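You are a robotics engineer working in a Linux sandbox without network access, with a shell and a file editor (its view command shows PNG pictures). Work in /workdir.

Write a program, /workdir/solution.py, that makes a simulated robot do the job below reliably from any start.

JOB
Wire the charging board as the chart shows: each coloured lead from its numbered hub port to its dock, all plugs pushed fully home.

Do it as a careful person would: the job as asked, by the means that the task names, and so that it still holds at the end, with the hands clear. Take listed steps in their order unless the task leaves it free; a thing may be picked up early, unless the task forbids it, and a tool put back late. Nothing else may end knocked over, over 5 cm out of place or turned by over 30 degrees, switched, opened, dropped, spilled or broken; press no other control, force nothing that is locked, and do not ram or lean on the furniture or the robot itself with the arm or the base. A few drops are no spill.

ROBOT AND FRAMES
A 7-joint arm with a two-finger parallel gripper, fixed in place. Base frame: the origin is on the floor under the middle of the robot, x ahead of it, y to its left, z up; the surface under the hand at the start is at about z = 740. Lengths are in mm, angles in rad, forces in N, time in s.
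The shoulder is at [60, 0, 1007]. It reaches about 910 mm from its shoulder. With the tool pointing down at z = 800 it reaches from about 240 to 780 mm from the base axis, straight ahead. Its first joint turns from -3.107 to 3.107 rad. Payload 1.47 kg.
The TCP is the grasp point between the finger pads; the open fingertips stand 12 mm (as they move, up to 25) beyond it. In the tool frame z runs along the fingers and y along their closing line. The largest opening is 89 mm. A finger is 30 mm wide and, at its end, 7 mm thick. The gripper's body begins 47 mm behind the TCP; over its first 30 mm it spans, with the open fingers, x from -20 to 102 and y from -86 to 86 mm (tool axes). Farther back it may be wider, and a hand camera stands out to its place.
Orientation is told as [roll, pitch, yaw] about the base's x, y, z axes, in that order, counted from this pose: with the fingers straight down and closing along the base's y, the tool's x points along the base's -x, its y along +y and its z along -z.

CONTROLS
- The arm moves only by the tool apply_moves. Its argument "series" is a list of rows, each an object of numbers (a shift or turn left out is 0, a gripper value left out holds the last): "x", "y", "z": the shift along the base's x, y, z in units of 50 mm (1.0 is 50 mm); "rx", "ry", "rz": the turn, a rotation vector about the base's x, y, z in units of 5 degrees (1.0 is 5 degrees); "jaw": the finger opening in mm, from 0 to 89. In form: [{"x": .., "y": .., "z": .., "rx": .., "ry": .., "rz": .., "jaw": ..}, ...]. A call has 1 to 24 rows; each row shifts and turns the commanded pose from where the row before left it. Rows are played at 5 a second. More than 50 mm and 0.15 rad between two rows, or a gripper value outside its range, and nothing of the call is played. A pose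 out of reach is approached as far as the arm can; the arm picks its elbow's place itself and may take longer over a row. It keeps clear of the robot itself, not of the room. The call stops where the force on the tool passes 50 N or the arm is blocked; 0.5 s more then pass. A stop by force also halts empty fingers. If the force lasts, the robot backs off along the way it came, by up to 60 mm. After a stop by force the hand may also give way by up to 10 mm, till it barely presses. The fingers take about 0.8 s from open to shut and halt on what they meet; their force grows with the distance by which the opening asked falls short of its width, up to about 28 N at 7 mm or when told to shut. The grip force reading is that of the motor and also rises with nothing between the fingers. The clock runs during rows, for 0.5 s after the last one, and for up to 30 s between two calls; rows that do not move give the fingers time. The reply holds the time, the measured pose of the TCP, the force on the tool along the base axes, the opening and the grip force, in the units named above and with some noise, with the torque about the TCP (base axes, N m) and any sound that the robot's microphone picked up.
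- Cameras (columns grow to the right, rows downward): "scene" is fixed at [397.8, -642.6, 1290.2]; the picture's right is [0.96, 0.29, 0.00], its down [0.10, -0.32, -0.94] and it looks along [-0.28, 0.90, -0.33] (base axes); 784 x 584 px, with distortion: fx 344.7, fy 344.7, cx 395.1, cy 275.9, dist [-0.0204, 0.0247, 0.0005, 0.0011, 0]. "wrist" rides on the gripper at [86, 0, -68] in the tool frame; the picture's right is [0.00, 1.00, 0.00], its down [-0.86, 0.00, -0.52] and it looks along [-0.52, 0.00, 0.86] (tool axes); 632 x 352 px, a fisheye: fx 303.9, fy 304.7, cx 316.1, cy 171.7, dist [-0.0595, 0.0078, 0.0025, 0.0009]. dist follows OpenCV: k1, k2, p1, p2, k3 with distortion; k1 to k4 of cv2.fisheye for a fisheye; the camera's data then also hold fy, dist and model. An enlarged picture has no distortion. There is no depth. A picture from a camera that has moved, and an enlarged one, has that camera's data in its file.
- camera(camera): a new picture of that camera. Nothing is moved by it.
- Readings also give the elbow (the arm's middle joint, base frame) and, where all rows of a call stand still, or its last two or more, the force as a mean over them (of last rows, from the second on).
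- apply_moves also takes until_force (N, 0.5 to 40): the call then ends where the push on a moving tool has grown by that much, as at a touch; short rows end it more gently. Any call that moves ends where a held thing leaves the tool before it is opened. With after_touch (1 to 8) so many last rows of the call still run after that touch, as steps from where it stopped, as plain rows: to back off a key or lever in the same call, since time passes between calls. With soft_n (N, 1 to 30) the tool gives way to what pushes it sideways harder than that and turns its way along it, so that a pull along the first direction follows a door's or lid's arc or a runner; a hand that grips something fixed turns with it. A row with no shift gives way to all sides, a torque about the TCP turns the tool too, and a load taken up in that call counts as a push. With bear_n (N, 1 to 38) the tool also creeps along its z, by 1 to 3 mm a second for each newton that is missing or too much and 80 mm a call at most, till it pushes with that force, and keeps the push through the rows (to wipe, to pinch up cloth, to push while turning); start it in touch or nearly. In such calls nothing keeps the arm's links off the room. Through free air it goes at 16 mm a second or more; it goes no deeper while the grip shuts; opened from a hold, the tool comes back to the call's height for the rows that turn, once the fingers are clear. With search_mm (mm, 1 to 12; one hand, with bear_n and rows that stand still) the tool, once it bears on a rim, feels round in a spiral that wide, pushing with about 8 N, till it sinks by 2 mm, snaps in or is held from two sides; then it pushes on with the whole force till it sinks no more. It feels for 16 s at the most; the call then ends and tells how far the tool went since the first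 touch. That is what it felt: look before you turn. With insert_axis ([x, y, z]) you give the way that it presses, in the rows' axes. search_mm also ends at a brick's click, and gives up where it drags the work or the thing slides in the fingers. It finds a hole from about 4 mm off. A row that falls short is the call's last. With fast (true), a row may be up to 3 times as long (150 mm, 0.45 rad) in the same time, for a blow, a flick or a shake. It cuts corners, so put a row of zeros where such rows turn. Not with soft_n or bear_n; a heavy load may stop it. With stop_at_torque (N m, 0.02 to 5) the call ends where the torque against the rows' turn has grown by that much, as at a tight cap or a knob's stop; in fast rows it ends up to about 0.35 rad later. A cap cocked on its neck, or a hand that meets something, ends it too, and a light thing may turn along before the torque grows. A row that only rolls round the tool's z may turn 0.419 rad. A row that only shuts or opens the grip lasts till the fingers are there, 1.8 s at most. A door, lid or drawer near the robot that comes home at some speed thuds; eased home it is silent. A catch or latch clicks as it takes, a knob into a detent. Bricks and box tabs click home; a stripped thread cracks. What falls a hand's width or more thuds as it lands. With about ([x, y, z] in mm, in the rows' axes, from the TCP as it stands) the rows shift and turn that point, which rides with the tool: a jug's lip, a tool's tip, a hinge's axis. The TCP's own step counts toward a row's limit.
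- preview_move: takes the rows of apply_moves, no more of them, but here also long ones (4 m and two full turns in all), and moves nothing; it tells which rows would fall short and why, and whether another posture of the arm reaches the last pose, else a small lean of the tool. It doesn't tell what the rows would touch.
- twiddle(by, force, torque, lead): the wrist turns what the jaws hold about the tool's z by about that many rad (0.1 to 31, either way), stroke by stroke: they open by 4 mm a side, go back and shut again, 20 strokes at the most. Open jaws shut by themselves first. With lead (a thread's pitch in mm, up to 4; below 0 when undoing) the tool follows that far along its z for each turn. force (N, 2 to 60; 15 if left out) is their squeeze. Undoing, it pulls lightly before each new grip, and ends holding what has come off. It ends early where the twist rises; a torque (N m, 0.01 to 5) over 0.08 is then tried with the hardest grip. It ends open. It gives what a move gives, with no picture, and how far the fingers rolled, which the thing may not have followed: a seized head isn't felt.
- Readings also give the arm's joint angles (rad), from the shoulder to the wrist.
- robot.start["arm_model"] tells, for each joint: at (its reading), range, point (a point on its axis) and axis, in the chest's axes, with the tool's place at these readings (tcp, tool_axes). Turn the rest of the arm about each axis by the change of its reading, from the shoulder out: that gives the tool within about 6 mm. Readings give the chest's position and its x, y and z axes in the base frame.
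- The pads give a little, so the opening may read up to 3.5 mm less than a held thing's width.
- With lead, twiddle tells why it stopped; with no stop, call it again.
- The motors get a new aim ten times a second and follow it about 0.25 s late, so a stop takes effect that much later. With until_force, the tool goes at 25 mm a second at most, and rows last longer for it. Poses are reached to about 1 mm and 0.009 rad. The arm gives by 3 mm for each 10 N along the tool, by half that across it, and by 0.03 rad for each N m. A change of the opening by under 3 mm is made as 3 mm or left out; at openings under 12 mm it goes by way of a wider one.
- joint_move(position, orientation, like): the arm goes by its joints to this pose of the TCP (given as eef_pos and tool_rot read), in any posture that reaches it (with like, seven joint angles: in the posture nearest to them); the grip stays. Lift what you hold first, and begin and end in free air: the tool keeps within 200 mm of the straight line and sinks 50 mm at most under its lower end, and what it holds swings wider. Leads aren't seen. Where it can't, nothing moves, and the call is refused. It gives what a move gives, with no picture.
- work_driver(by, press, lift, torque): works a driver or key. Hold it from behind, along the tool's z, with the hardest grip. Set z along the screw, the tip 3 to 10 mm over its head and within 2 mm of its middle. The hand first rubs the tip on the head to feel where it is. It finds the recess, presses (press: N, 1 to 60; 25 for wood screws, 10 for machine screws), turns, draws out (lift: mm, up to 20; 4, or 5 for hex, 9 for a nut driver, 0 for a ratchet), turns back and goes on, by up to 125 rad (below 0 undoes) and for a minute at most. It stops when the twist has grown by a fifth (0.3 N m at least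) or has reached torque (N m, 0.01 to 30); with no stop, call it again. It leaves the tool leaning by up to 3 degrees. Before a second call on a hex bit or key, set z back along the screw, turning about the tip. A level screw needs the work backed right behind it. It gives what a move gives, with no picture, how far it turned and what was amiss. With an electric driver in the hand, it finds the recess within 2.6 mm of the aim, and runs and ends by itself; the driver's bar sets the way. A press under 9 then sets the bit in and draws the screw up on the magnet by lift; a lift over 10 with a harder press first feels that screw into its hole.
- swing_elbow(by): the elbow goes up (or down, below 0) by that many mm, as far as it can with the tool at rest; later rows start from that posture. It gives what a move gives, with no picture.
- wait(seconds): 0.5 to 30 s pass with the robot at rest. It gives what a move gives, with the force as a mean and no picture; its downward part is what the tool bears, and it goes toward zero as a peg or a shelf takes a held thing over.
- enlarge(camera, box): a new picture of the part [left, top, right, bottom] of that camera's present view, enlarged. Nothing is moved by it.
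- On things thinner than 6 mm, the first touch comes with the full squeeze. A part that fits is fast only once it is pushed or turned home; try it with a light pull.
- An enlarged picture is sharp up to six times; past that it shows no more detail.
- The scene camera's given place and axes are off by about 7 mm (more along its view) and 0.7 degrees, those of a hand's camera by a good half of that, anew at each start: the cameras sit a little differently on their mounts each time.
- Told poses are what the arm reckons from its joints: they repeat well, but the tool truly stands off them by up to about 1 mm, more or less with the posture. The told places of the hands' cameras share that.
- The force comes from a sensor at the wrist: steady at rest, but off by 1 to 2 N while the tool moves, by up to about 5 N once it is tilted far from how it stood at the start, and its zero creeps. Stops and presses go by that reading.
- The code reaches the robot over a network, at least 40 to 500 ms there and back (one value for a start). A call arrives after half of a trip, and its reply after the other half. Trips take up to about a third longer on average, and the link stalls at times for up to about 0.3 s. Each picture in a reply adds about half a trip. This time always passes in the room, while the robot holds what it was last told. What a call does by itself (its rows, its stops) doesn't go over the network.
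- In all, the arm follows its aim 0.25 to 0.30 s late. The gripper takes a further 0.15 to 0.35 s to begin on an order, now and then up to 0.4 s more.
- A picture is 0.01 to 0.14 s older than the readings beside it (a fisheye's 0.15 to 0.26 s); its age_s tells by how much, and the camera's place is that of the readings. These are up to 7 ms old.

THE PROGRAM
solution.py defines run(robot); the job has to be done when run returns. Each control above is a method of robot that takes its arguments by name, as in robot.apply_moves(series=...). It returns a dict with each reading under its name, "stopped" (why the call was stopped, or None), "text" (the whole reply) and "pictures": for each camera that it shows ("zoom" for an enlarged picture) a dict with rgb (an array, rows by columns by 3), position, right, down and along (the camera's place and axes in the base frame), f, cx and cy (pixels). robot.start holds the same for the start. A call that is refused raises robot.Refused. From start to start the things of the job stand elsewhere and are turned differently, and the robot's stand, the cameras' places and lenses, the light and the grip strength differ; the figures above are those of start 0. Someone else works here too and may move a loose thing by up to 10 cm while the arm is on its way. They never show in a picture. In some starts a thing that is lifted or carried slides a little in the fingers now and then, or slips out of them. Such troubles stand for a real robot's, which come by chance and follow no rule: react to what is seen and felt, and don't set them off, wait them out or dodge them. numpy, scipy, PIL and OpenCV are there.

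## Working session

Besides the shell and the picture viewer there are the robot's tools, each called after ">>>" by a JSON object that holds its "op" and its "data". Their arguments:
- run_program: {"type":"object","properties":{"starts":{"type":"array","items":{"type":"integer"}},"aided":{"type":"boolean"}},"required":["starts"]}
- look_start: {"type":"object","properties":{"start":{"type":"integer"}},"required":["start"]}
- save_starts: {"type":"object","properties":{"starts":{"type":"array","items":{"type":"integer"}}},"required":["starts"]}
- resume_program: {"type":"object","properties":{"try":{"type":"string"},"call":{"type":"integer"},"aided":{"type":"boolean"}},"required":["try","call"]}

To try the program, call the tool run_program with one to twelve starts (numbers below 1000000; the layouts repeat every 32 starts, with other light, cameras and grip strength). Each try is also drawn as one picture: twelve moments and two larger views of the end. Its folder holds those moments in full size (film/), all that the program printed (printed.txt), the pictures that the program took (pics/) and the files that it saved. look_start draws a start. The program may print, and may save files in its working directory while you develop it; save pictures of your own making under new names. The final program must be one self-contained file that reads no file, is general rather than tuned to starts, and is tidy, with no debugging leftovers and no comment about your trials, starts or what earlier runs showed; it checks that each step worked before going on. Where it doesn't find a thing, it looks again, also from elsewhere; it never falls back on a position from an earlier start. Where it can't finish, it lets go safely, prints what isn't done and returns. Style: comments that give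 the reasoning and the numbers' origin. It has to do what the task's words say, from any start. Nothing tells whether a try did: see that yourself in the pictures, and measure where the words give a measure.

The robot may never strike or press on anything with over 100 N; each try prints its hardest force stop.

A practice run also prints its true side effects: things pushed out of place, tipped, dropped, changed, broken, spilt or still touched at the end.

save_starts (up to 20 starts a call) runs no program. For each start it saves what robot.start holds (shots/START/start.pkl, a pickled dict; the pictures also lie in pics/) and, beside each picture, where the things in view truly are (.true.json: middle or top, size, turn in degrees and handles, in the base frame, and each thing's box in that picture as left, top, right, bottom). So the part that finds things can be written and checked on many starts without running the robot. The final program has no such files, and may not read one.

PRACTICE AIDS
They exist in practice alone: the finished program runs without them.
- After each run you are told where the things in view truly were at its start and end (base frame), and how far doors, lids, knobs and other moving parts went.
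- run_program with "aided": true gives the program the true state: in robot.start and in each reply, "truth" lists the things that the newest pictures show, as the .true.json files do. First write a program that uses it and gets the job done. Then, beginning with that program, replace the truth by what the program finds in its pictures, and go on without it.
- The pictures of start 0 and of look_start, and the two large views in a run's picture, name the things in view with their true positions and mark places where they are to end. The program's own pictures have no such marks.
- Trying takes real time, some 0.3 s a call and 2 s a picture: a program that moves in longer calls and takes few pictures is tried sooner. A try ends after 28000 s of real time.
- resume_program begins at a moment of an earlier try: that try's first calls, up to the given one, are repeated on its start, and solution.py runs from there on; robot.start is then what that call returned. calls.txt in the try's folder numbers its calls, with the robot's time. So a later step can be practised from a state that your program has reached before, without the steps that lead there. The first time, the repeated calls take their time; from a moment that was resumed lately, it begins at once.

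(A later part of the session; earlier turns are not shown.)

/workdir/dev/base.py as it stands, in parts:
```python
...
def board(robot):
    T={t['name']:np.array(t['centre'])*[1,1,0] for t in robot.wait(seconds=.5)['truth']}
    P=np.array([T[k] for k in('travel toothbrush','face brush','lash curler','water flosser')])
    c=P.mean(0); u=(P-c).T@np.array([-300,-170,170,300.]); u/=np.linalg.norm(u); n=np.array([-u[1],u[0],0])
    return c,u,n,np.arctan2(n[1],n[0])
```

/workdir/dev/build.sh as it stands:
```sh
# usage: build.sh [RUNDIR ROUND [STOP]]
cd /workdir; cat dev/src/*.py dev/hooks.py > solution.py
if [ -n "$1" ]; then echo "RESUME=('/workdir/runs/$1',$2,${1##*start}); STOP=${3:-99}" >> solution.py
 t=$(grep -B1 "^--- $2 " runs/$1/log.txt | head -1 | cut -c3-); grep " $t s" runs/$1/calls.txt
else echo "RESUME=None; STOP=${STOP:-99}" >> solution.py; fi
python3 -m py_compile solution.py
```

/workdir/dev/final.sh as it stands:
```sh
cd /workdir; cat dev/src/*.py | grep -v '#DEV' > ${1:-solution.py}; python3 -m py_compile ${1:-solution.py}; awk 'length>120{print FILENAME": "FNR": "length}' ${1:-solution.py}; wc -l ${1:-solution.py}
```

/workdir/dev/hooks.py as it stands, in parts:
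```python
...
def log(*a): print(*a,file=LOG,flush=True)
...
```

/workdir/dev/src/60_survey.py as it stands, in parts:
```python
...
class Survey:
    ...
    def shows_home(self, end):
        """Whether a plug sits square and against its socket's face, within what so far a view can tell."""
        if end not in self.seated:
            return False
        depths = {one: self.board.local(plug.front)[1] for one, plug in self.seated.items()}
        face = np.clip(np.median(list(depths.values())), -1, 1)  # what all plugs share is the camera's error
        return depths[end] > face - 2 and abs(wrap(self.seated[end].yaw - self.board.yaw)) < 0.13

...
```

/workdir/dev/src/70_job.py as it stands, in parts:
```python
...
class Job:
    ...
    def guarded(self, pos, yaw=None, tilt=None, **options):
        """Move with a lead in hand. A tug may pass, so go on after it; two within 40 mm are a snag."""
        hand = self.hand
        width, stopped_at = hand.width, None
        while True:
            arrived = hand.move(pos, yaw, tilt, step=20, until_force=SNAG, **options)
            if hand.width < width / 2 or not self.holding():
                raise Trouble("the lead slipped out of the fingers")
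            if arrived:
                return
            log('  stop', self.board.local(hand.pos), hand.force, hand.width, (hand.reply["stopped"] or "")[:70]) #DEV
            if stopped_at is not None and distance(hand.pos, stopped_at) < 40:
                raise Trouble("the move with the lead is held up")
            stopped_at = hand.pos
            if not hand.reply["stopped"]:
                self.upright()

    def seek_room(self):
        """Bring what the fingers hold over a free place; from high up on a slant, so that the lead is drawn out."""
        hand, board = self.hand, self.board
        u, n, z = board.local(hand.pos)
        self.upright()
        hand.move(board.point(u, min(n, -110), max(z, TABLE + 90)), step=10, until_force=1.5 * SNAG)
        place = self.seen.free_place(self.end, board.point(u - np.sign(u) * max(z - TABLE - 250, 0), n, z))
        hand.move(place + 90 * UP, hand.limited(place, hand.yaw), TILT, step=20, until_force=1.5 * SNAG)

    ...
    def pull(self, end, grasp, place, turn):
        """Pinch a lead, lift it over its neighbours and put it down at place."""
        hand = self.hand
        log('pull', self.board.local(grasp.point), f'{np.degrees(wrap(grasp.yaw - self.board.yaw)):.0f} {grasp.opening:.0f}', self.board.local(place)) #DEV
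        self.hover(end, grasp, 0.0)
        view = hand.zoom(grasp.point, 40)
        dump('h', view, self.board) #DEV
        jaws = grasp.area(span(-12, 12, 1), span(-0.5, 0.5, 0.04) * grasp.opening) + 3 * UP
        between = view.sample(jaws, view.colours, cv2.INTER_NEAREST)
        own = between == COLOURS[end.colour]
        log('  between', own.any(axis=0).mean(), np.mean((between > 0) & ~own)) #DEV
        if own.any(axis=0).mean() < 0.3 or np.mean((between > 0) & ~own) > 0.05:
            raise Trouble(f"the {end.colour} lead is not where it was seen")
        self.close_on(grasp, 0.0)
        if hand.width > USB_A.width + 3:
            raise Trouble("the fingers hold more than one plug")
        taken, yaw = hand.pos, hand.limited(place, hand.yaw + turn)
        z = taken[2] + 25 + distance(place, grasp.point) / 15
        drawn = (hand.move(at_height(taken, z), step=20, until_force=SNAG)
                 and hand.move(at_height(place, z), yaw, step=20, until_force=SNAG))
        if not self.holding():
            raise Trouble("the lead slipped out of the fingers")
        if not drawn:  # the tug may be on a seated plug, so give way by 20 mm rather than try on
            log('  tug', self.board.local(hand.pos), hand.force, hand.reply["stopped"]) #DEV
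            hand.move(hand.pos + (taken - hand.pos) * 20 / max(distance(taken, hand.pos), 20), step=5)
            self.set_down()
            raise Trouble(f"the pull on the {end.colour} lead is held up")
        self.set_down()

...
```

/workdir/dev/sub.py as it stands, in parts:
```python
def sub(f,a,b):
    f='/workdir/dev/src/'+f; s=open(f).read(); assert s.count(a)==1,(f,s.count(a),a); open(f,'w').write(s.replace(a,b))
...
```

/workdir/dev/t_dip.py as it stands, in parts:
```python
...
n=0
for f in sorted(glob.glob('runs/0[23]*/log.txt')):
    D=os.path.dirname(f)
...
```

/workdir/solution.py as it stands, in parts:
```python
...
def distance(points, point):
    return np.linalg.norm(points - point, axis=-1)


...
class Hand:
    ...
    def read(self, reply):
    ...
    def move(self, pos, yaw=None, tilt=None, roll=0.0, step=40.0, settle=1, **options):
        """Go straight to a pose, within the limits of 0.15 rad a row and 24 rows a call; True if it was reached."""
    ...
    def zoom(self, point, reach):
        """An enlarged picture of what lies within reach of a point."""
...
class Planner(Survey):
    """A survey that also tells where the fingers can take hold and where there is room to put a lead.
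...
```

>>> {"op": "resume_program", "data": {"try": "037_start1029", "call": 570}}

```text
start 1029: the program ran to its end; ended at 1276 s after 7 calls; force stops 0; side effects: none; picture: runs/039_start1029/film.png
truly, at the start (base frame, mm): blue lead middle [372.0, 123.0, 743.0]; blue plug middle [294.0, 231.0, 745.0], turned 23.0 degrees; blue plug middle [350.0, 253.0, 745.0], turned 23.0 degrees; orange lead middle [110.0, 496.0, 744.0]; orange plug middle [212.0, 423.0, 745.0], turned -114.0 degrees; orange plug middle [246.0, 465.0, 746.0], turned -114.0 degrees; green lead middle [84.0, 422.0, 744.0]; green plug middle [169.0, 314.0, 745.0], turned -131.0 degrees; green plug middle [200.0, 365.0, 746.0], turned -130.0 degrees; red lead middle [433.0, 314.0, 743.0]; red plug middle [316.0, 371.0, 745.0], turned 56.0 degrees; red plug middle [350.0, 420.0, 745.0], turned 56.0 degrees; water flosser middle [583.0, 327.0, 907.0], turned -43.0 degrees; lash curler middle [488.0, 416.0, 864.0], turned -43.0 degrees
truly, at the end (base frame, mm): blue lead middle [142.0, 503.0, 758.0]; blue plug middle [269.0, 518.0, 780.0], turned -44.0 degrees; blue plug middle [188.0, 592.0, 780.0], turned 137.0 degrees; orange lead middle [122.0, 507.0, 759.0]; orange plug middle [298.0, 491.0, 780.0], turned -43.0 degrees; orange plug middle [94.0, 682.0, 780.0], turned -42.0 degrees; green lead middle [389.0, 300.0, 759.0]; green plug middle [327.0, 464.0, 780.0], turned -44.0 degrees; green plug middle [533.0, 273.0, 780.0], turned -42.0 degrees; red lead middle [315.0, 273.0, 752.0]; red plug middle [343.0, 382.0, 746.0], turned -29.0 degrees; red plug middle [436.0, 361.0, 780.0], turned -43.0 degrees; lash curler middle [488.0, 416.0, 864.0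], turned -43.0 degrees; water flosser middle [583.0, 327.0, 907.0], turned -43.0 degrees; face brush middle [237.0, 645.0, 853.0], turned -43.0 degrees
1270.7 [273.4, 261.0, 836.1] [0.9, -0.1, 0.0] 12.5 []
1274.1 [273.5, 261.0, 835.8] [0.9, -0.3, 0.0] 88.8 []
1276.2 [274.2, 260.6, 996.6] [0.8, 0.0, -0.1] 88.8 ['heard: thud']
```

```bash
cd /workdir; cp dev/solution_034.py solution.py; cat > dev/four.py <<'EOF'
import glob,os,cv2,numpy as np
Z=sorted(glob.glob(sorted(glob.glob('runs/0*_start1029'))[-1]+'/pics/*zoom.png'),key=lambda f:int(os.path.basename(f).split('_')[0]))
cv2.imwrite('dev/v2.jpg',np.vstack([np.hstack([cv2.resize(cv2.imread(z),(600,450)) for z in Z[i:i+2]]) for i in (0,2)]))
EOF
python3 dev/four.py
```

```text
(no output)
```

View /workdir/dev/v2.jpg

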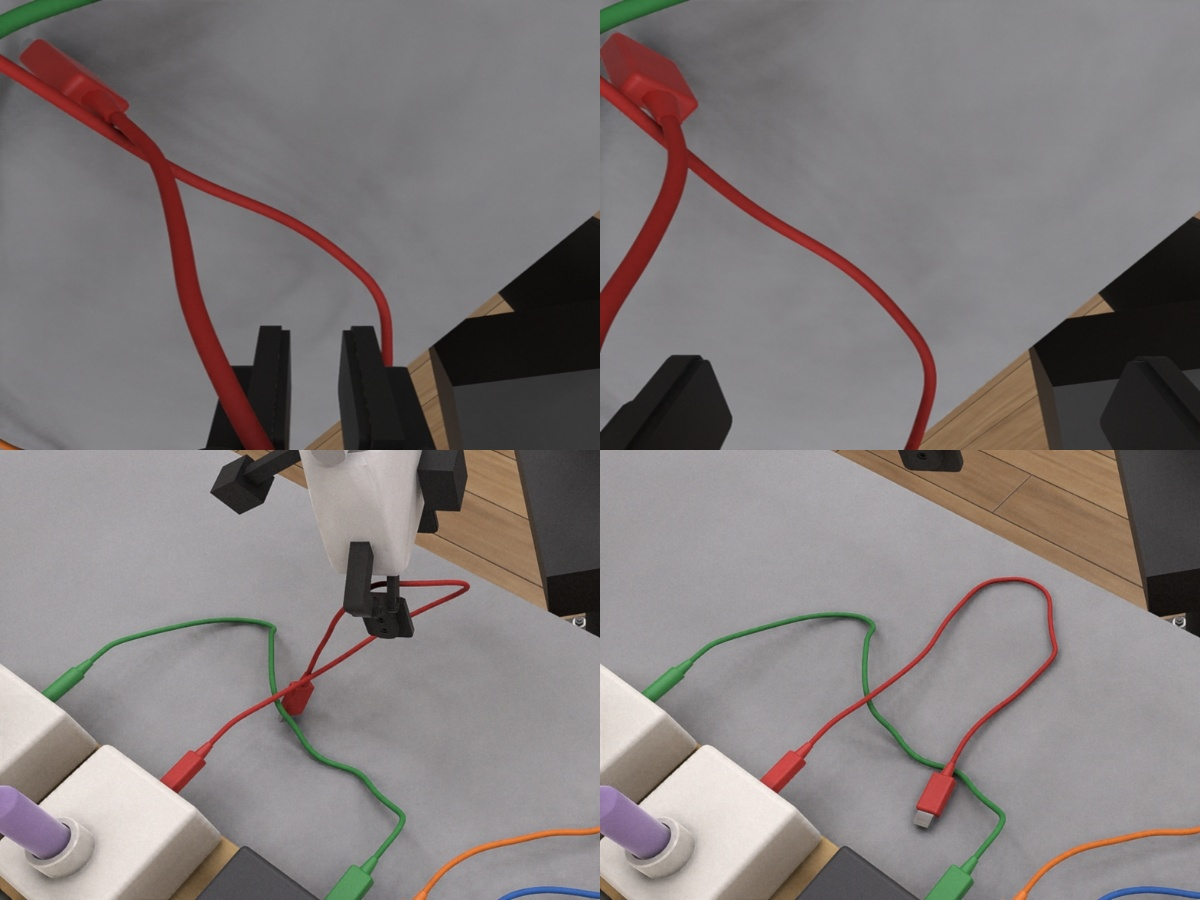

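```bash
cd /workdir; sh dev/build.sh 036_start1029 24 34
```

```text
592 1309.6 s apply_moves
```

>>> {"op": "resume_program", "data": {"try": "036_start1029", "call": 592}}

```text
start 1029: the program ran to its end; ended at 1472 s after 82 calls; force stops 0; side effects: none; picture: runs/040_start1029/film.png
truly, at the start (base frame, mm): blue lead middle [372.0, 123.0, 743.0]; blue plug middle [294.0, 231.0, 745.0], turned 23.0 degrees; blue plug middle [350.0, 253.0, 745.0], turned 23.0 degrees; orange lead middle [110.0, 496.0, 744.0]; orange plug middle [212.0, 423.0, 745.0], turned -114.0 degrees; orange plug middle [246.0, 465.0, 746.0], turned -114.0 degrees; green lead middle [84.0, 422.0, 744.0]; green plug middle [169.0, 314.0, 745.0], turned -131.0 degrees; green plug middle [200.0, 365.0, 746.0], turned -130.0 degrees; red lead middle [433.0, 314.0, 743.0]; red plug middle [316.0, 371.0, 745.0], turned 56.0 degrees; red plug middle [350.0, 420.0, 745.0], turned 56.0 degrees; water flosser middle [583.0, 327.0, 907.0], turned -43.0 degrees; lash curler middle [488.0, 416.0, 864.0], turned -43.0 degrees
truly, at the end (base frame, mm): blue lead middle [142.0, 503.0, 758.0]; blue plug middle [269.0, 518.0, 780.0], turned -44.0 degrees; blue plug middle [188.0, 592.0, 780.0], turned 137.0 degrees; orange lead middle [122.0, 507.0, 759.0]; orange plug middle [298.0, 491.0, 780.0], turned -43.0 degrees; orange plug middle [94.0, 682.0, 780.0], turned -42.0 degrees; green lead middle [387.0, 298.0, 760.0]; green plug middle [327.0, 464.0, 780.0], turned -44.0 degrees; green plug middle [533.0, 273.0, 780.0], turned -42.0 degrees; red lead middle [324.0, 355.0, 762.0]; red plug middle [357.0, 436.0, 780.0], turned -43.0 degrees; red plug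 middle [436.0, 361.0, 780.0], turned -44.0 degrees; travel toothbrush middle [144.0, 736.0, 915.0], turned -43.0 degrees; face brush middle [237.0, 645.0, 853.0], turned -43.0 degrees
Done: all plugs are home.
```

>>> {"op": "resume_program", "data": {"try": "036_start1029", "call": 634}}

```text
start 1029: the program ran to its end; ended at 1542 s after 81 calls; force stops 0; side effects: none; picture: runs/041_start1029/film.png
truly, at the start (base frame, mm): blue lead middle [372.0, 123.0, 743.0]; blue plug middle [294.0, 231.0, 745.0], turned 23.0 degrees; blue plug middle [350.0, 253.0, 745.0], turned 23.0 degrees; orange lead middle [110.0, 496.0, 744.0]; orange plug middle [212.0, 423.0, 745.0], turned -114.0 degrees; orange plug middle [246.0, 465.0, 746.0], turned -114.0 degrees; green lead middle [84.0, 422.0, 744.0]; green plug middle [169.0, 314.0, 745.0], turned -131.0 degrees; green plug middle [200.0, 365.0, 746.0], turned -130.0 degrees; red lead middle [433.0, 314.0, 743.0]; red plug middle [316.0, 371.0, 745.0], turned 56.0 degrees; red plug middle [350.0, 420.0, 745.0], turned 56.0 degrees; water flosser middle [583.0, 327.0, 907.0], turned -43.0 degrees; lash curler middle [488.0, 416.0, 864.0], turned -43.0 degrees
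truly, at the end (base frame, mm): blue lead middle [141.0, 502.0, 757.0]; blue plug middle [269.0, 518.0, 780.0], turned -44.0 degrees; blue plug middle [188.0, 592.0, 780.0], turned 137.0 degrees; orange lead middle [123.0, 507.0, 760.0]; orange plug middle [298.0, 491.0, 780.0], turned -43.0 degrees; orange plug middle [94.0, 682.0, 780.0], turned -42.0 degrees; green lead middle [388.0, 297.0, 760.0]; green plug middle [327.0, 464.0, 780.0], turned -44.0 degrees; green plug middle [533.0, 273.0, 780.0], turned -42.0 degrees; red lead middle [302.0, 321.0, 758.0]; red plug middle [357.0, 436.0, 780.0], turned -43.0 degrees; red plug middle [436.0, 361.0, 780.0], turned -44.0 degrees; travel toothbrush middle [144.0, 736.0, 915.0], turned -43.0 degrees; face brush middle [237.0, 645.0, 853.0], turned -43.0 degrees
Done: all plugs are home.
```

>>> {"op": "resume_program", "data": {"try": "036_start1029", "call": 676}}

```text
start 1029: the program ran to its end; ended at 1627 s after 80 calls; force stops 0; side effects: none; picture: runs/042_start1029/film.png
truly, at the start (base frame, mm): blue lead middle [372.0, 123.0, 743.0]; blue plug middle [294.0, 231.0, 745.0], turned 23.0 degrees; blue plug middle [350.0, 253.0, 745.0], turned 23.0 degrees; orange lead middle [110.0, 496.0, 744.0]; orange plug middle [212.0, 423.0, 745.0], turned -114.0 degrees; orange plug middle [246.0, 465.0, 746.0], turned -114.0 degrees; green lead middle [84.0, 422.0, 744.0]; green plug middle [169.0, 314.0, 745.0], turned -131.0 degrees; green plug middle [200.0, 365.0, 746.0], turned -130.0 degrees; red lead middle [433.0, 314.0, 743.0]; red plug middle [316.0, 371.0, 745.0], turned 56.0 degrees; red plug middle [350.0, 420.0, 745.0], turned 56.0 degrees; water flosser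 middle [583.0, 327.0, 907.0], turned -43.0 degrees; lash curler middle [488.0, 416.0, 864.0], turned -43.0 degrees
truly, at the end (base frame, mm): blue lead middle [141.0, 502.0, 757.0]; blue plug middle [269.0, 518.0, 780.0], turned -44.0 degrees; blue plug middle [188.0, 592.0, 780.0], turned 137.0 degrees; orange lead middle [123.0, 507.0, 760.0]; orange plug middle [298.0, 491.0, 780.0], turned -43.0 degrees; orange plug middle [94.0, 682.0, 780.0], turned -42.0 degrees; green lead middle [388.0, 298.0, 760.0]; green plug middle [327.0, 464.0, 780.0], turned -44.0 degrees; green plug middle [533.0, 273.0, 780.0], turned -42.0 degrees; red lead middle [302.0, 322.0, 759.0]; red plug middle [357.0, 436.0, 780.0], turned -43.0 degrees; red plug middle [436.0, 361.0, 780.0], turned -44.0 degrees; travel toothbrush middle [144.0, 736.0, 915.0], turned -43.0 degrees; face brush middle [237.0, 645.0, 853.0], turned -43.0 degrees
Done: all plugs are home.
```

>>> {"op": "resume_program", "data": {"try": "036_start1029", "call": 800}}

```text
start 1029: the program ran to its end; ended at 1882 s after 80 calls; force stops 0; side effects: none; picture: runs/043_start1029/film.png
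truly, at the start (base frame, mm): blue lead middle [372.0, 123.0, 743.0]; blue plug middle [294.0, 231.0, 745.0], turned 23.0 degrees; blue plug middle [350.0, 253.0, 745.0], turned 23.0 degrees; orange lead middle [110.0, 496.0, 744.0]; orange plug middle [212.0, 423.0, 745.0], turned -114.0 degrees; orange plug middle [246.0, 465.0, 746.0], turned -114.0 degrees; green lead middle [84.0, 422.0, 744.0]; green plug middle [169.0, 314.0, 745.0], turned -131.0 degrees; green plug middle [200.0, 365.0, 746.0], turned -130.0 degrees; red lead middle [433.0, 314.0, 743.0]; red plug middle [316.0, 371.0, 745.0], turned 56.0 degrees; red plug middle [350.0, 420.0, 745.0], turned 56.0 degrees; water flosser middle [583.0, 327.0, 907.0], turned -43.0 degrees; lash curler middle [488.0, 416.0, 864.0], turned -43.0 degrees
truly, at the end (base frame, mm): blue lead middle [141.0, 502.0, 757.0]; blue plug middle [269.0, 518.0, 780.0], turned -44.0 degrees; blue plug middle [188.0, 592.0, 780.0], turned 137.0 degrees; orange lead middle [123.0, 507.0, 760.0]; orange plug middle [298.0, 491.0, 780.0], turned -43.0 degrees; orange plug middle [94.0, 682.0, 780.0], turned -42.0 degrees; green lead middle [390.0, 301.0, 760.0]; green plug middle [327.0, 464.0, 780.0], turned -44.0 degrees; green plug middle [533.0, 273.0, 780.0], turned -42.0 degrees; red lead middle [304.0, 319.0, 759.0]; red plug middle [357.0, 436.0, 780.0], turned -43.0 degrees; red plug middle [436.0, 361.0, 780.0], turned -44.0 degrees; travel toothbrush middle [144.0, 736.0, 915.0], turned -43.0 degrees; face brush middle [237.0, 645.0, 853.0], turned -43.0 degrees
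Done: all plugs are home.
```

```bash
cd /workdir; cp dev/solution_034.py solution.py; for d in runs/04[0-3]_start1029; do echo == $d; grep -E '^    r|uncoil|pull|TROUBLE|hover|grip|tug|stop|tip|sight|POP' $d/log.txt | cut -c1-110; done; STEP=2.2 C=4 python3 dev/sv.py runs/04[0-3]_start1029
```

```text
== runs/040_start1029
    rA:156,-153,-91(0.95)
uncoil 84 -4.3 3.4
pull [ 169.5 -153.   740. ] 89 27 [ -70. -210.  740.]
  grip 17.3 27.8
    rA:-57,-210,78(0.95)
  hover USB-A 0.96 [ -58.4 -208.6  744.9] [-0.2  2.  -0.2] [-2.6 -0.1]
  grip 16.8 27.9
  sight 1.00 [ 29.7   0.3 -27.5] [-0.1  0.3  0.9] -0.1 [0.5 0.  0.2] 17.3 [ 1.3  0.3 -0.3  2.3  0.1  0.4 -3.1]
== runs/041_start1029
    rA:124,-197,-179(0.93)
uncoil 72 -5.2 2.3
pull [ 123.7 -210.4  740. ] -179 27 [ 120. -170.  740.]
  grip 16.8 27.8
    rA:110,-179,-54(0.98)
  hover USB-A 0.96 [ 109.9 -177.2  745.1] [1.7 1.4 0.8] [-4.8 -0.8]
  grip 16.8 28.1
  sight 1.00 [ 28.7   0.3 -26.5] [-0.6  0.3  1.1] 0.2 [0.4 0.  0.2] 17.3 [ 1.   0.3  0.   2.3 -0.1  0.4 -2.9]
== runs/042_start1029
    rA:111,-204,177(0.89)
uncoil 70 -5.1 2.0
pull [ 110.5 -217.6  740. ] 177 27 [ 120. -180.  740.]
  grip 17.3 27.7
    rA:105,-186,-73(0.93)
  hover USB-A 0.96 [ 107.9 -183.6  745.3] [ 4.1 -0.5  0.9] [-5.2  0.3]
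  grip 16.8 28.0
  sight 0.94 [ 30.4   0.5 -26.9] [0.  0.5 0.6] 0.3 [0.3 0.  0.2] 17.3 [ 0.9  0.3  0.1  2.3 -0.1  0.4 -2.9]
== runs/043_start1029
    rA:117,-215,176(0.89)
uncoil 72 -5.4 4.1
pull [ 115.8 -229.2  740. ] 176 27 [  10. -130.  740.]
  grip 17.3 27.8
    rA:9,-142,-10(0.95)
  hover USB-A 0.96 [   8.4 -140.6  744.6] [1.1 1.5 0.5] [-0.9  0.1]
  grip 16.8 27.8
  sight 1.00 [ 30.1   0.4 -27.1] [-0.1  0.4  0.7] -0.2 [0.4 0.  0.2] 16.8 [ 1.3  0.3 -0.3  2.3  0.1  0.4 -3.1]
```

View /workdir/dev/v.jpg

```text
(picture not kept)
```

```bash
cd /workdir; cat dev/src/*.py dev/hooks.py > solution.py; cat >> solution.py <<'EOF'
RESUME=('/workdir/runs/rep_start1029',20,1029); STOP=21
_pi=Planner.__init__
def _p(self,*a):
    _pi(self,*a)
    if ROUND[0]<20: self.moored[:]=False
Planner.__init__=_p
EOF
python3 -m py_compile solution.py && echo ok
```

```text
ok
```

>>> {"op": "resume_program", "data": {"try": "034_start1029", "call": 529}}

```text
start 1029: the program ran to its end; ended at 1265 s after 43 calls; force stops 0; side effects: ch red lead is still touched; picture: runs/044_start1029/film.png
truly, at the start (base frame, mm): blue lead middle [372.0, 123.0, 743.0]; blue plug middle [294.0, 231.0, 745.0], turned 23.0 degrees; blue plug middle [350.0, 253.0, 745.0], turned 23.0 degrees; orange lead middle [110.0, 496.0, 744.0]; orange plug middle [212.0, 423.0, 745.0], turned -114.0 degrees; orange plug middle [246.0, 465.0, 746.0], turned -114.0 degrees; green lead middle [84.0, 422.0, 744.0]; green plug middle [169.0, 314.0, 745.0], turned -131.0 degrees; green plug middle [200.0, 365.0, 746.0], turned -130.0 degrees; red lead middle [433.0, 314.0, 743.0]; red plug middle [316.0, 371.0, 745.0], turned 56.0 degrees; red plug middle [350.0, 420.0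, 745.0], turned 56.0 degrees; water flosser middle [583.0, 327.0, 907.0], turned -43.0 degrees; lash curler middle [488.0, 416.0, 864.0], turned -43.0 degrees
truly, at the end (base frame, mm): blue lead middle [142.0, 503.0, 758.0]; blue plug middle [269.0, 518.0, 780.0], turned -44.0 degrees; blue plug middle [188.0, 592.0, 780.0], turned 137.0 degrees; orange lead middle [122.0, 507.0, 759.0]; orange plug middle [298.0, 491.0, 780.0], turned -43.0 degrees; orange plug middle [94.0, 682.0, 780.0], turned -42.0 degrees; green lead middle [390.0, 298.0, 760.0]; green plug middle [328.0, 463.0, 780.0], turned -43.0 degrees; green plug middle [533.0, 273.0, 780.0], turned -43.0 degrees; red lead middle [345.0, 254.0, 754.0]; red plug middle [365.0, 343.0, 751.0], turned 12.0 degrees; red plug middle [434.0, 361.0, 780.0], turned -49.0 degrees; lash curler middle [488.0, 416.0, 864.0], turned -43.0 degrees; water flosser middle [583.0, 327.0, 907.0], turned -43.0 degrees; face brush middle [237.0, 645.0, 853.0], turned -43.0 degrees; wiring chart middle [523.0, 629.0, 873.0], turned -33.0 degrees
the pull on the red lead is held up
```

```bash
cd /workdir; cp dev/solution_034.py solution.py; d=$(ls -d runs/0*_start1029 | tail -1); echo $d; grep -v SWING $d/log.txt | cut -c1-200
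```

```text
runs/044_start1029
cwd /workdir/runs/044_start1029 32
mount [-3.8 -2.3  9.8] [ 0.7  0.  -0.3] [322.7 488.7   0. ] 47.01529253698872
@ 1179.2
--- 20 t=1193 edge -279.0 next: red; seated 0.92/-0.2/-0 0.90/-1.9/-1 0.96/-0.2/-0 0.96/-2.2/1 0.94/-0.1/-1 0.90/-0.8/-0 0.86/-0.9/-0 
    rA:146,-35,-6(0.95)
pull [ 128.8 -106.5  740. ] 143 14 [ -30. -170.  740.]
  between 1.0 0.0
  touch 0.0 [ 0.2 -0.1  0. ] 0.00
  grip 4.5 27.8
  tug [ 120.2 -110.4  802.6] [ 2.1  0.1 -0.8] stopped in row 1: the force on the tool changed by as much as was asked; the commanded pose now lies on the row's line, as far along as the tool got
TROUBLE the pull on the red lead is held up
@ 1223.1
--- 21 t=1235 edge -279.0 next: red; seated 0.98/-0.5/0 0.83/-1.8/-1 0.95/-0.6/-0 0.95/-1.9/1 0.92/-0.5/0 0.88/-0.8/-0 0.75/-1.7/-5 
    rA:144,-38,-10(0.89)
pull [  75.3 -158.5  740. ] 130 14 [ 190. -190.  740.]
  between 1.0 0.0
  touch -0.2 [ 0.7 -0.3 -0.2] 0.00
  grip 2.9 28.4
```

```bash
cd /workdir; grep -c '  stop ' runs/02[4-9]*/log.txt runs/03*/log.txt | grep -v ':0'; grep -A3 'press again' runs/*/log.txt | cut -c1-260 | tail -12; python3 - <<'EOF'
import glob,re,numpy as np
Y=[];Dp=[]
for f in sorted(glob.glob('runs/0[23]*/log.txt')):
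    if not 24<=int(f[5:8])<=31: continue
    for l in open(f):
        if l.startswith('---'):
            t=np.array(re.findall(r'(\d\.\d\d)/([+-]\d+\.\d)/(-?\d+)',l),float)
            if len(t): Y+=list(t[:,2]); Dp+=list(t[:,1]-np.clip(np.median(t[:,1]),-1,1))
print(len(Y),np.unique(np.abs(Y),return_counts=True),np.sort(Dp)[:12].round(1))
exec(open('dev/sub.py').read())
sub('70_job.py','''            hand.move(hand.pos + (taken - hand.pos) * 20''','''            self.tugged()
            hand.move(hand.pos + (taken - hand.pos) * 20''')
sub('70_job.py','''            if stopped_at is not None and distance(hand.pos, stopped_at) < 40:
''','''            self.tugged()
            if stopped_at is not None and distance(hand.pos, stopped_at) < 40:
''')
sub('70_job.py','''    def seek_room(self):
''','''    def tugged(self):
        """A tug may have cocked the lead's other plug by less than a survey can tell: have it pressed home again."""
        if self.hand.reply["stopped"]:
            self.end.other.home = False

    def seek_room(self):
''')
EOF
cat dev/src/*.py dev/hooks.py > solution.py; cat >> solution.py <<'EOF'
RESUME=('/workdir/runs/rep_start1029',20,1029); STOP=40
_pi=Planner.__init__
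def _p(self,*a):
    _pi(self,*a)
    if ROUND[0]<20: self.moored[:]=False
Planner.__init__=_p
EOF
python3 -m py_compile solution.py && echo ok
```

```text
runs/021_start14/log.txt-@ 585.0
runs/021_start14/log.txt---- 7 t=600 edge -278.0 next: green; seated 0.94/+0.1/0 0.94/+0.7/1 0.81/+0.3/-1 0.83/+0.8/1 
--
runs/021_start21/log.txt:press again green plug for port 3 [ 18.5  -2.5 779.7]
runs/021_start21/log.txt-  push [ 0.4  6.5 -0.4] 6.5/0 6.4/2 6.5/6 6.5/7 6.6/14 7.2/14 7.2/18 7.2/22 7.2/25 7.2/29 7.5/31 8.4/33 9.8/34 11.6/33 13.5/33 end [ 0.4 13.4 -1.1] [ 2.5  2.9 -0.1]
runs/021_start21/log.txt-@ 1709.7
runs/021_start21/log.txt---- 27 t=1726 edge -278.0 next: blue; seated 0.98/+0.6/-0 0.93/-0.5/1 0.91/-0.0/-1 0.91/+0.4/-3 
--
runs/030_start102/log.txt:press again green plug for the flosser [299.8  -2.  779.8]
runs/030_start102/log.txt-  push [ 0.1  8.  -0.3] 8.0/0 8.0/3 8.1/7 8.0/11 8.0/14 8.0/17 8.4/19 8.4/22 9.8/23 11.1/24 12.6/25 14.2/25 end [-0.  14.2  0. ] [ 2.7  0.2 -1.9]
runs/030_start102/log.txt-@ 1126.4
runs/030_start102/log.txt---- 11 t=1143 edge -280.0 next: None; seated 0.95/-0.6/0 0.88/-0.5/-1 0.95/-0.7/-1 0.96/-0.4/1 0.92/-0.8/1 0.87/-1.4/-1 0.81/-0.6/-0 0.72/-1.0/2 
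2187 (array([0., 1., 2., 3.]), array([ 947, 1169,   63,    8])) [-1.5 -1.5 -1.5 -1.4 -1.2 -1.2 -1.2 -1.2 -1.2 -1.2 -1.2 -1.2]
ok
```

>>> {"op": "resume_program", "data": {"try": "034_start1029", "call": 529}}

```text
start 1029: the program ran to its end; ended at 1528 s after 183 calls; force stops 0; side effects: none; picture: runs/045_start1029/film.png
truly, at the start (base frame, mm): blue lead middle [372.0, 123.0, 743.0]; blue plug middle [294.0, 231.0, 745.0], turned 23.0 degrees; blue plug middle [350.0, 253.0, 745.0], turned 23.0 degrees; orange lead middle [110.0, 496.0, 744.0]; orange plug middle [212.0, 423.0, 745.0], turned -114.0 degrees; orange plug middle [246.0, 465.0, 746.0], turned -114.0 degrees; green lead middle [84.0, 422.0, 744.0]; green plug middle [169.0, 314.0, 745.0], turned -131.0 degrees; green plug middle [200.0, 365.0, 746.0], turned -130.0 degrees; red lead middle [433.0, 314.0, 743.0]; red plug middle [316.0, 371.0, 745.0], turned 56.0 degrees; red plug middle [350.0, 420.0, 745.0], turned 56.0 degrees; water flosser middle [583.0, 327.0, 907.0], turned -43.0 degrees; lash curler middle [488.0, 416.0, 864.0], turned -43.0 degrees
truly, at the end (base frame, mm): blue lead middle [142.0, 503.0, 758.0]; blue plug middle [269.0, 518.0, 780.0], turned -44.0 degrees; blue plug middle [188.0, 592.0, 780.0], turned 137.0 degrees; orange lead middle [122.0, 507.0, 759.0]; orange plug middle [298.0, 491.0, 780.0], turned -43.0 degrees; orange plug middle [94.0, 682.0, 780.0], turned -42.0 degrees; green lead middle [387.0, 303.0, 761.0]; green plug middle [327.0, 464.0, 780.0], turned -44.0 degrees; green plug middle [533.0, 273.0, 780.0], turned -42.0 degrees; red lead middle [301.0, 319.0, 766.0]; red plug middle [357.0, 436.0, 780.0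], turned -43.0 degrees; red plug middle [436.0, 361.0, 780.0], turned -45.0 degrees; travel toothbrush middle [144.0, 736.0, 915.0], turned -43.0 degrees; face brush middle [237.0, 645.0, 853.0], turned -43.0 degrees
the pull on the red lead is held up
Done: all plugs are home.
```

```bash
cd /workdir; cp dev/solution_034.py solution.py; d=$(ls -d runs/0*_start1029 | tail -1); echo $d; grep -vE 'SWING|between|touch|^@' $d/log.txt | cut -c1-220; STEP=2.2 C=4 python3 dev/sv.py $d
```

```text
runs/045_start1029
cwd /workdir/runs/045_start1029 32
mount [-3.8 -2.3  9.8] [ 0.7  0.  -0.3] [322.7 488.7   0. ] 47.01529253698872
--- 20 t=1193 edge -279.0 next: red; seated 0.96/+0.1/-0 0.89/-2.0/-1 0.96/+0.1/-0 0.96/-2.2/1 0.94/-0.3/-1 0.88/-1.0/0 0.84/-0.7/-1 
    rA:146,-35,-6(0.97)
pull [ 128.9 -106.3  740. ] 142 14 [ -30. -170.  740.]
  grip 4.5 27.8
  tug [ 118.8 -109.2  803. ] [ 3.   0.2 -0.7] stopped in row 2: the force on the tool changed by as much as was asked; the commanded pose now lies on the row's line, as far along as the tool got
TROUBLE the pull on the red lead is held up
--- 21 t=1235 edge -279.0 next: red; seated 0.94/-0.3/0 0.87/-1.3/-1 0.96/-0.2/-0 0.97/-1.9/1 0.94/-0.4/-1 0.75/-0.9/1 0.72/-2.0/-7 
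    rA:150,-39,-8(0.87) rB:?
press again red plug for the lash curler [170.6  -2.  779.8]
  push [ 0.9  4.  -0.2] 4.0/-1 4.0/1 4.1/6 4.0/7 5.3/9 5.3/13 5.3/19 5.2/20 5.1/23 5.1/28 5.2/30 5.8/33 6.9/34 7.5/34 7.8/35 8.4/35 9.9/35 end [ 0.8 10.  -1.5] [-1.2  1.3  0.1]
--- 22 t=1294 edge -279.0 next: red; seated 0.96/-0.4/0 0.91/-1.2/-1 0.95/-0.6/-0 0.95/-1.6/1 0.91/-0.5/-0 0.92/-0.9/0 0.75/-1.1/1 
    rA:153,-39,-2(0.86)
pull [  66.1 -165.   740. ] 128 14 [ 260. -210.  740.]
  grip 2.9 28.8
--- 23 t=1342 edge -279.0 next: red; seated 0.97/-0.3/0 0.92/-1.4/-1 0.97/-0.4/-0 0.96/-1.9/2 0.92/-0.3/0 0.91/-0.7/0 0.81/-0.8/3 
    rA:298,-127,-26(0.99S)
pull [ 286.6 -150.   740. ] 154 27 [ 330. -200.  740.]
  grip 9.9 27.5
--- 24 t=1383 edge -279.0 next: red; seated 0.95/-0.4/0 0.86/-1.8/-1 0.95/-0.4/-0 0.96/-2.0/1 0.93/-0.3/-1 0.94/-0.5/0 0.80/-0.5/3 
    rA:351,-204,-65(0.99S)
connect red plug for port 4
  hover USB-A 0.96 [ 351.2 -202.2  748.3] [ 1.1  0.9 -0.2] [ 0.4 89.3]
  grip 9.9 28.3
  tip over -0.8 [ 340. -210.  758.] -1.6
--- 25 t=1428 edge -279.0 next: red; seated 0.96/-0.2/0 0.89/-1.5/-1 0.96/-0.4/0 0.96/-2.1/1 0.96/-0.1/-1 0.87/-0.8/0 0.78/-0.7/4 
    rA:345,-226,-105(0.93)
connect red plug for port 4
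  hover USB-A 0.96 [ 346.2 -226.2  744.6] [ 0.8 -1.2 -4. ] [-0.3  0.1]
  grip 16.8 27.6
  sight 1.00 [ 29.3   0.5 -26.6] [-0.7  0.5  0.8] 0.1 [0.5 0.  0.4] 17.3 [ 1.3  0.3 -0.3  2.2  0.1  0.5 -3.1]
  face [-0.6  1.   7.7] -3.0
  push [-0.  -2.   0.1] -2.0/-0 -1.1/-0 0.2/0 0.6/2 1.6/4 2.3/8 3.7/9 4.5/10 4.6/13 7.2/12 8.6/14* 8.6/17* end [-0.2  9.   0.4] [ 1.7  0.7 -0.8]
--- 26 t=1527 edge -279.0 next: None; seated 0.95/-0.2/0 0.88/-1.3/-1 0.96/-0.2/-0 0.95/-1.7/2 0.95/-0.0/-0 0.95/-0.8/1 0.82/+0.0/-0 0.80/-1.2/-1 
    
```

View /workdir/dev/v.jpg

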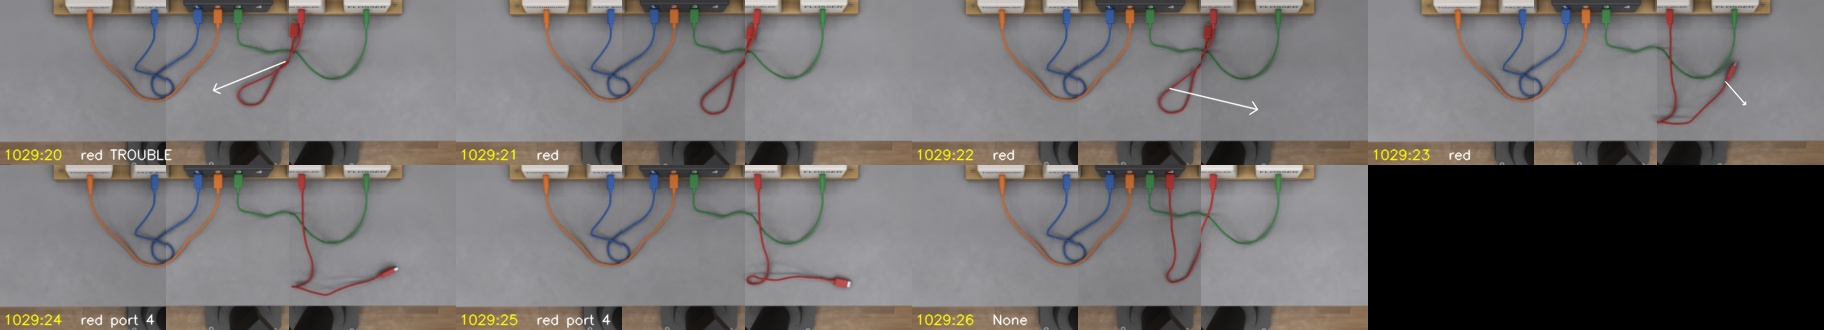

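```bash
cd /workdir; python3 - <<'EOF'
exec(open('dev/sub.py').read())
sub('60_survey.py','self.board.yaw)) < 0.13','self.board.yaw)) < 0.09')
EOF
sh dev/final.sh; python3 dev/lint.py; diff dev/solution_034.py solution.py; grep -nE 'log\(|dump\(|DEV|open\(|pickle|truth' solution.py; cp solution.py dev/solution_046.py; cp -r dev/src dev/src_046; md5sum solution.py
```

```text
1667 solution.py
unused [] [] set()
no method Survey free_place 1385
no method Survey places 1482
no method Survey landing 1491
no method Survey plan_peel 1267
no method Survey free_place 1450
no method Survey plan_uncoil 1278
no method Survey plan_pull 1278
no method Survey tether 1514
683c683
<     A twisted cable may hold a flat plug on its side or aslant; behind a round one it arches up and dips its nose.
---
>     A twisted cable may hold a flat plug on its side or aslant, or arch up behind any plug and dip its nose.
685,686c685,686
<     fits = []
<     for rise, roll in np.radians([(0, 0), (-16, 0)] if kind is BARREL else [(0, 0), (0, 90), (0, 45), (0, -45)]):
---
>     fits, rolled = [], [] if kind is BARREL else [(0, 90), (0, 45), (0, -45)]
>     for rise, roll in np.radians([(0, 0), *rolled, (-16, 0)]):
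798c798
<         return depths[end] > face - 2 and abs(wrap(self.seated[end].yaw - self.board.yaw)) < 0.13
---
>         return depths[end] > face - 2 and abs(wrap(self.seated[end].yaw - self.board.yaw)) < 0.09
893a894,898
>     def strip(self, path, width):
>         """The cells along a path."""
>         corners = np.array(self.cells(path)[::-1], np.int32).T
>         return cv2.polylines(np.zeros_like(self.colours), [corners], isClosed=False, color=1, thickness=width) > 0
> 
906a912,919
>         # A half-wired lead may cross itself. Its first 200 mm from the socket are to stay out of the fingers,
>         # for a pull there would draw the seated plug.
>         self.moored = np.zeros(self.colours.shape, bool)
>         for end, plug in self.seated.items():
>             if end.other not in self.seated:
>                 ray = plug.front - views[self.station(end.u)].centre
>                 shown = plug.placed(ray * (TABLE + CABLE - SOCKET_Z) / ray[2], np.eye(3))  # where the map has it
>                 self.moored |= self.strip(self.trace(shown)[:50], int(CABLE))
929,930c942,944
<         seen = self.colours[self.cells(grasp.area(span(-17, 17, 1), sides))]
<         own = (seen == COLOURS[colour]) & (abs(sides) < grasp.opening / 2 - 1)[:, None]
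---
>         cells = self.cells(grasp.area(span(-17, 17, 1), sides))
>         seen = self.colours[cells]
>         own = (seen == COLOURS[colour]) & ~self.moored[cells] & (abs(sides) < grasp.opening / 2 - 1)[:, None]
1027,1029c1041
<         stretch = cv2.polylines(np.zeros_like(self.colours), [np.array(self.cells(path)[::-1], np.int32).T],
<                                 isClosed=False, color=1, thickness=40)
<         room = self.room((self.colours == COLOURS[end.colour]) & (stretch > 0))
---
>         room = self.room((self.colours == COLOURS[end.colour]) & self.strip(path, 40))
1051a1064,1085
>     def plan_uncoil(self, end):
>         """A pull that turns a plug off a coil of its own cable and lays that out; None if it lies on no such coil."""
>         if end not in self.plugs or end.other not in self.seated:  # a loose lead is uncoiled by hoisting it
>             return None
>         path = self.trace(self.plugs[end])
>         x, y, _ = (path[:-1] - path[1:]).T
>         yaws = np.unwrap(np.arctan2(y, x))
>         # A coil takes 100 mm of cable or more, and is in the fingers' way within 30 mm of where they grip.
>         crossing = next((i for i in range(25, len(yaws)) if distance(path[i], path[5]) < 30), None)
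>         grasp, _ = next(self.pinches(end, path[:14]), (None, None))
>         # Turning, the hand's body sweeps 135 round the fingers, and the things on the docks begin 39 behind the faces.
>         if crossing is None or grasp is None or self.board.local(grasp.point)[1] > -100:
>             return None
>         places = self.places(60, 125)
>         x, y, _ = (places - path[crossing]).T
>         turns = yaws[crossing] + wrap(np.arctan2(y, x) - yaws[crossing]) - yaws[0]
>         room = self.room((self.colours == COLOURS[end.colour]) & self.strip(path[:crossing], 40))
>         scores = (np.minimum(room[self.cells(places)], 60) - 10 * abs(turns)
>                   - 0.2 * abs(distance(places, path[crossing]) - 0.7 * 4 * crossing)  # laid out, but not taut
>                   - np.maximum(self.tether(end, places) - self.SLACK_REACH, 0) + self.dice.normal(0, 1.5, len(places)))
>         return end, grasp, places[scores.argmax()], turns[scores.argmax()]
> 
1244c1278
<             self.pull(*self.seen.plan_pull(ends))
---
>             self.pull(*(self.seen.plan_uncoil(ends[0]) or self.seen.plan_pull(ends)))
1332a1367
>             self.tugged()
1338a1374,1378
>     def tugged(self):
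>         """A tug may have cocked the lead's other plug by less than a survey can tell: have it pressed home again."""
>         if self.hand.reply["stopped"]:
>             self.end.other.home = False
> 
1381,1382c1421,1431
<         self.guarded(hand.pos + (25 + distance(place, grasp.point) / 15) * UP)
<         self.guarded(at_height(place, hand.pos[2]), hand.limited(place, hand.yaw + turn))
---
>         taken, yaw = hand.pos, hand.limited(place, hand.yaw + turn)
>         z = taken[2] + 25 + distance(place, grasp.point) / 15
>         drawn = (hand.move(at_height(taken, z), step=20, until_force=SNAG)
>                  and hand.move(at_height(place, z), yaw, step=20, until_force=SNAG))
>         if not self.holding():
>             raise Trouble("the lead slipped out of the fingers")
>         if not drawn:  # the tug may be on a seated plug, so give way by 20 mm rather than try on
>             self.tugged()
>             hand.move(hand.pos + (taken - hand.pos) * 20 / max(distance(taken, hand.pos), 20), step=5)
>             self.set_down()
>             raise Trouble(f"the pull on the {end.colour} lead is held up")
51d788c43a266d7de9a2a0064690e274  solution.py
```

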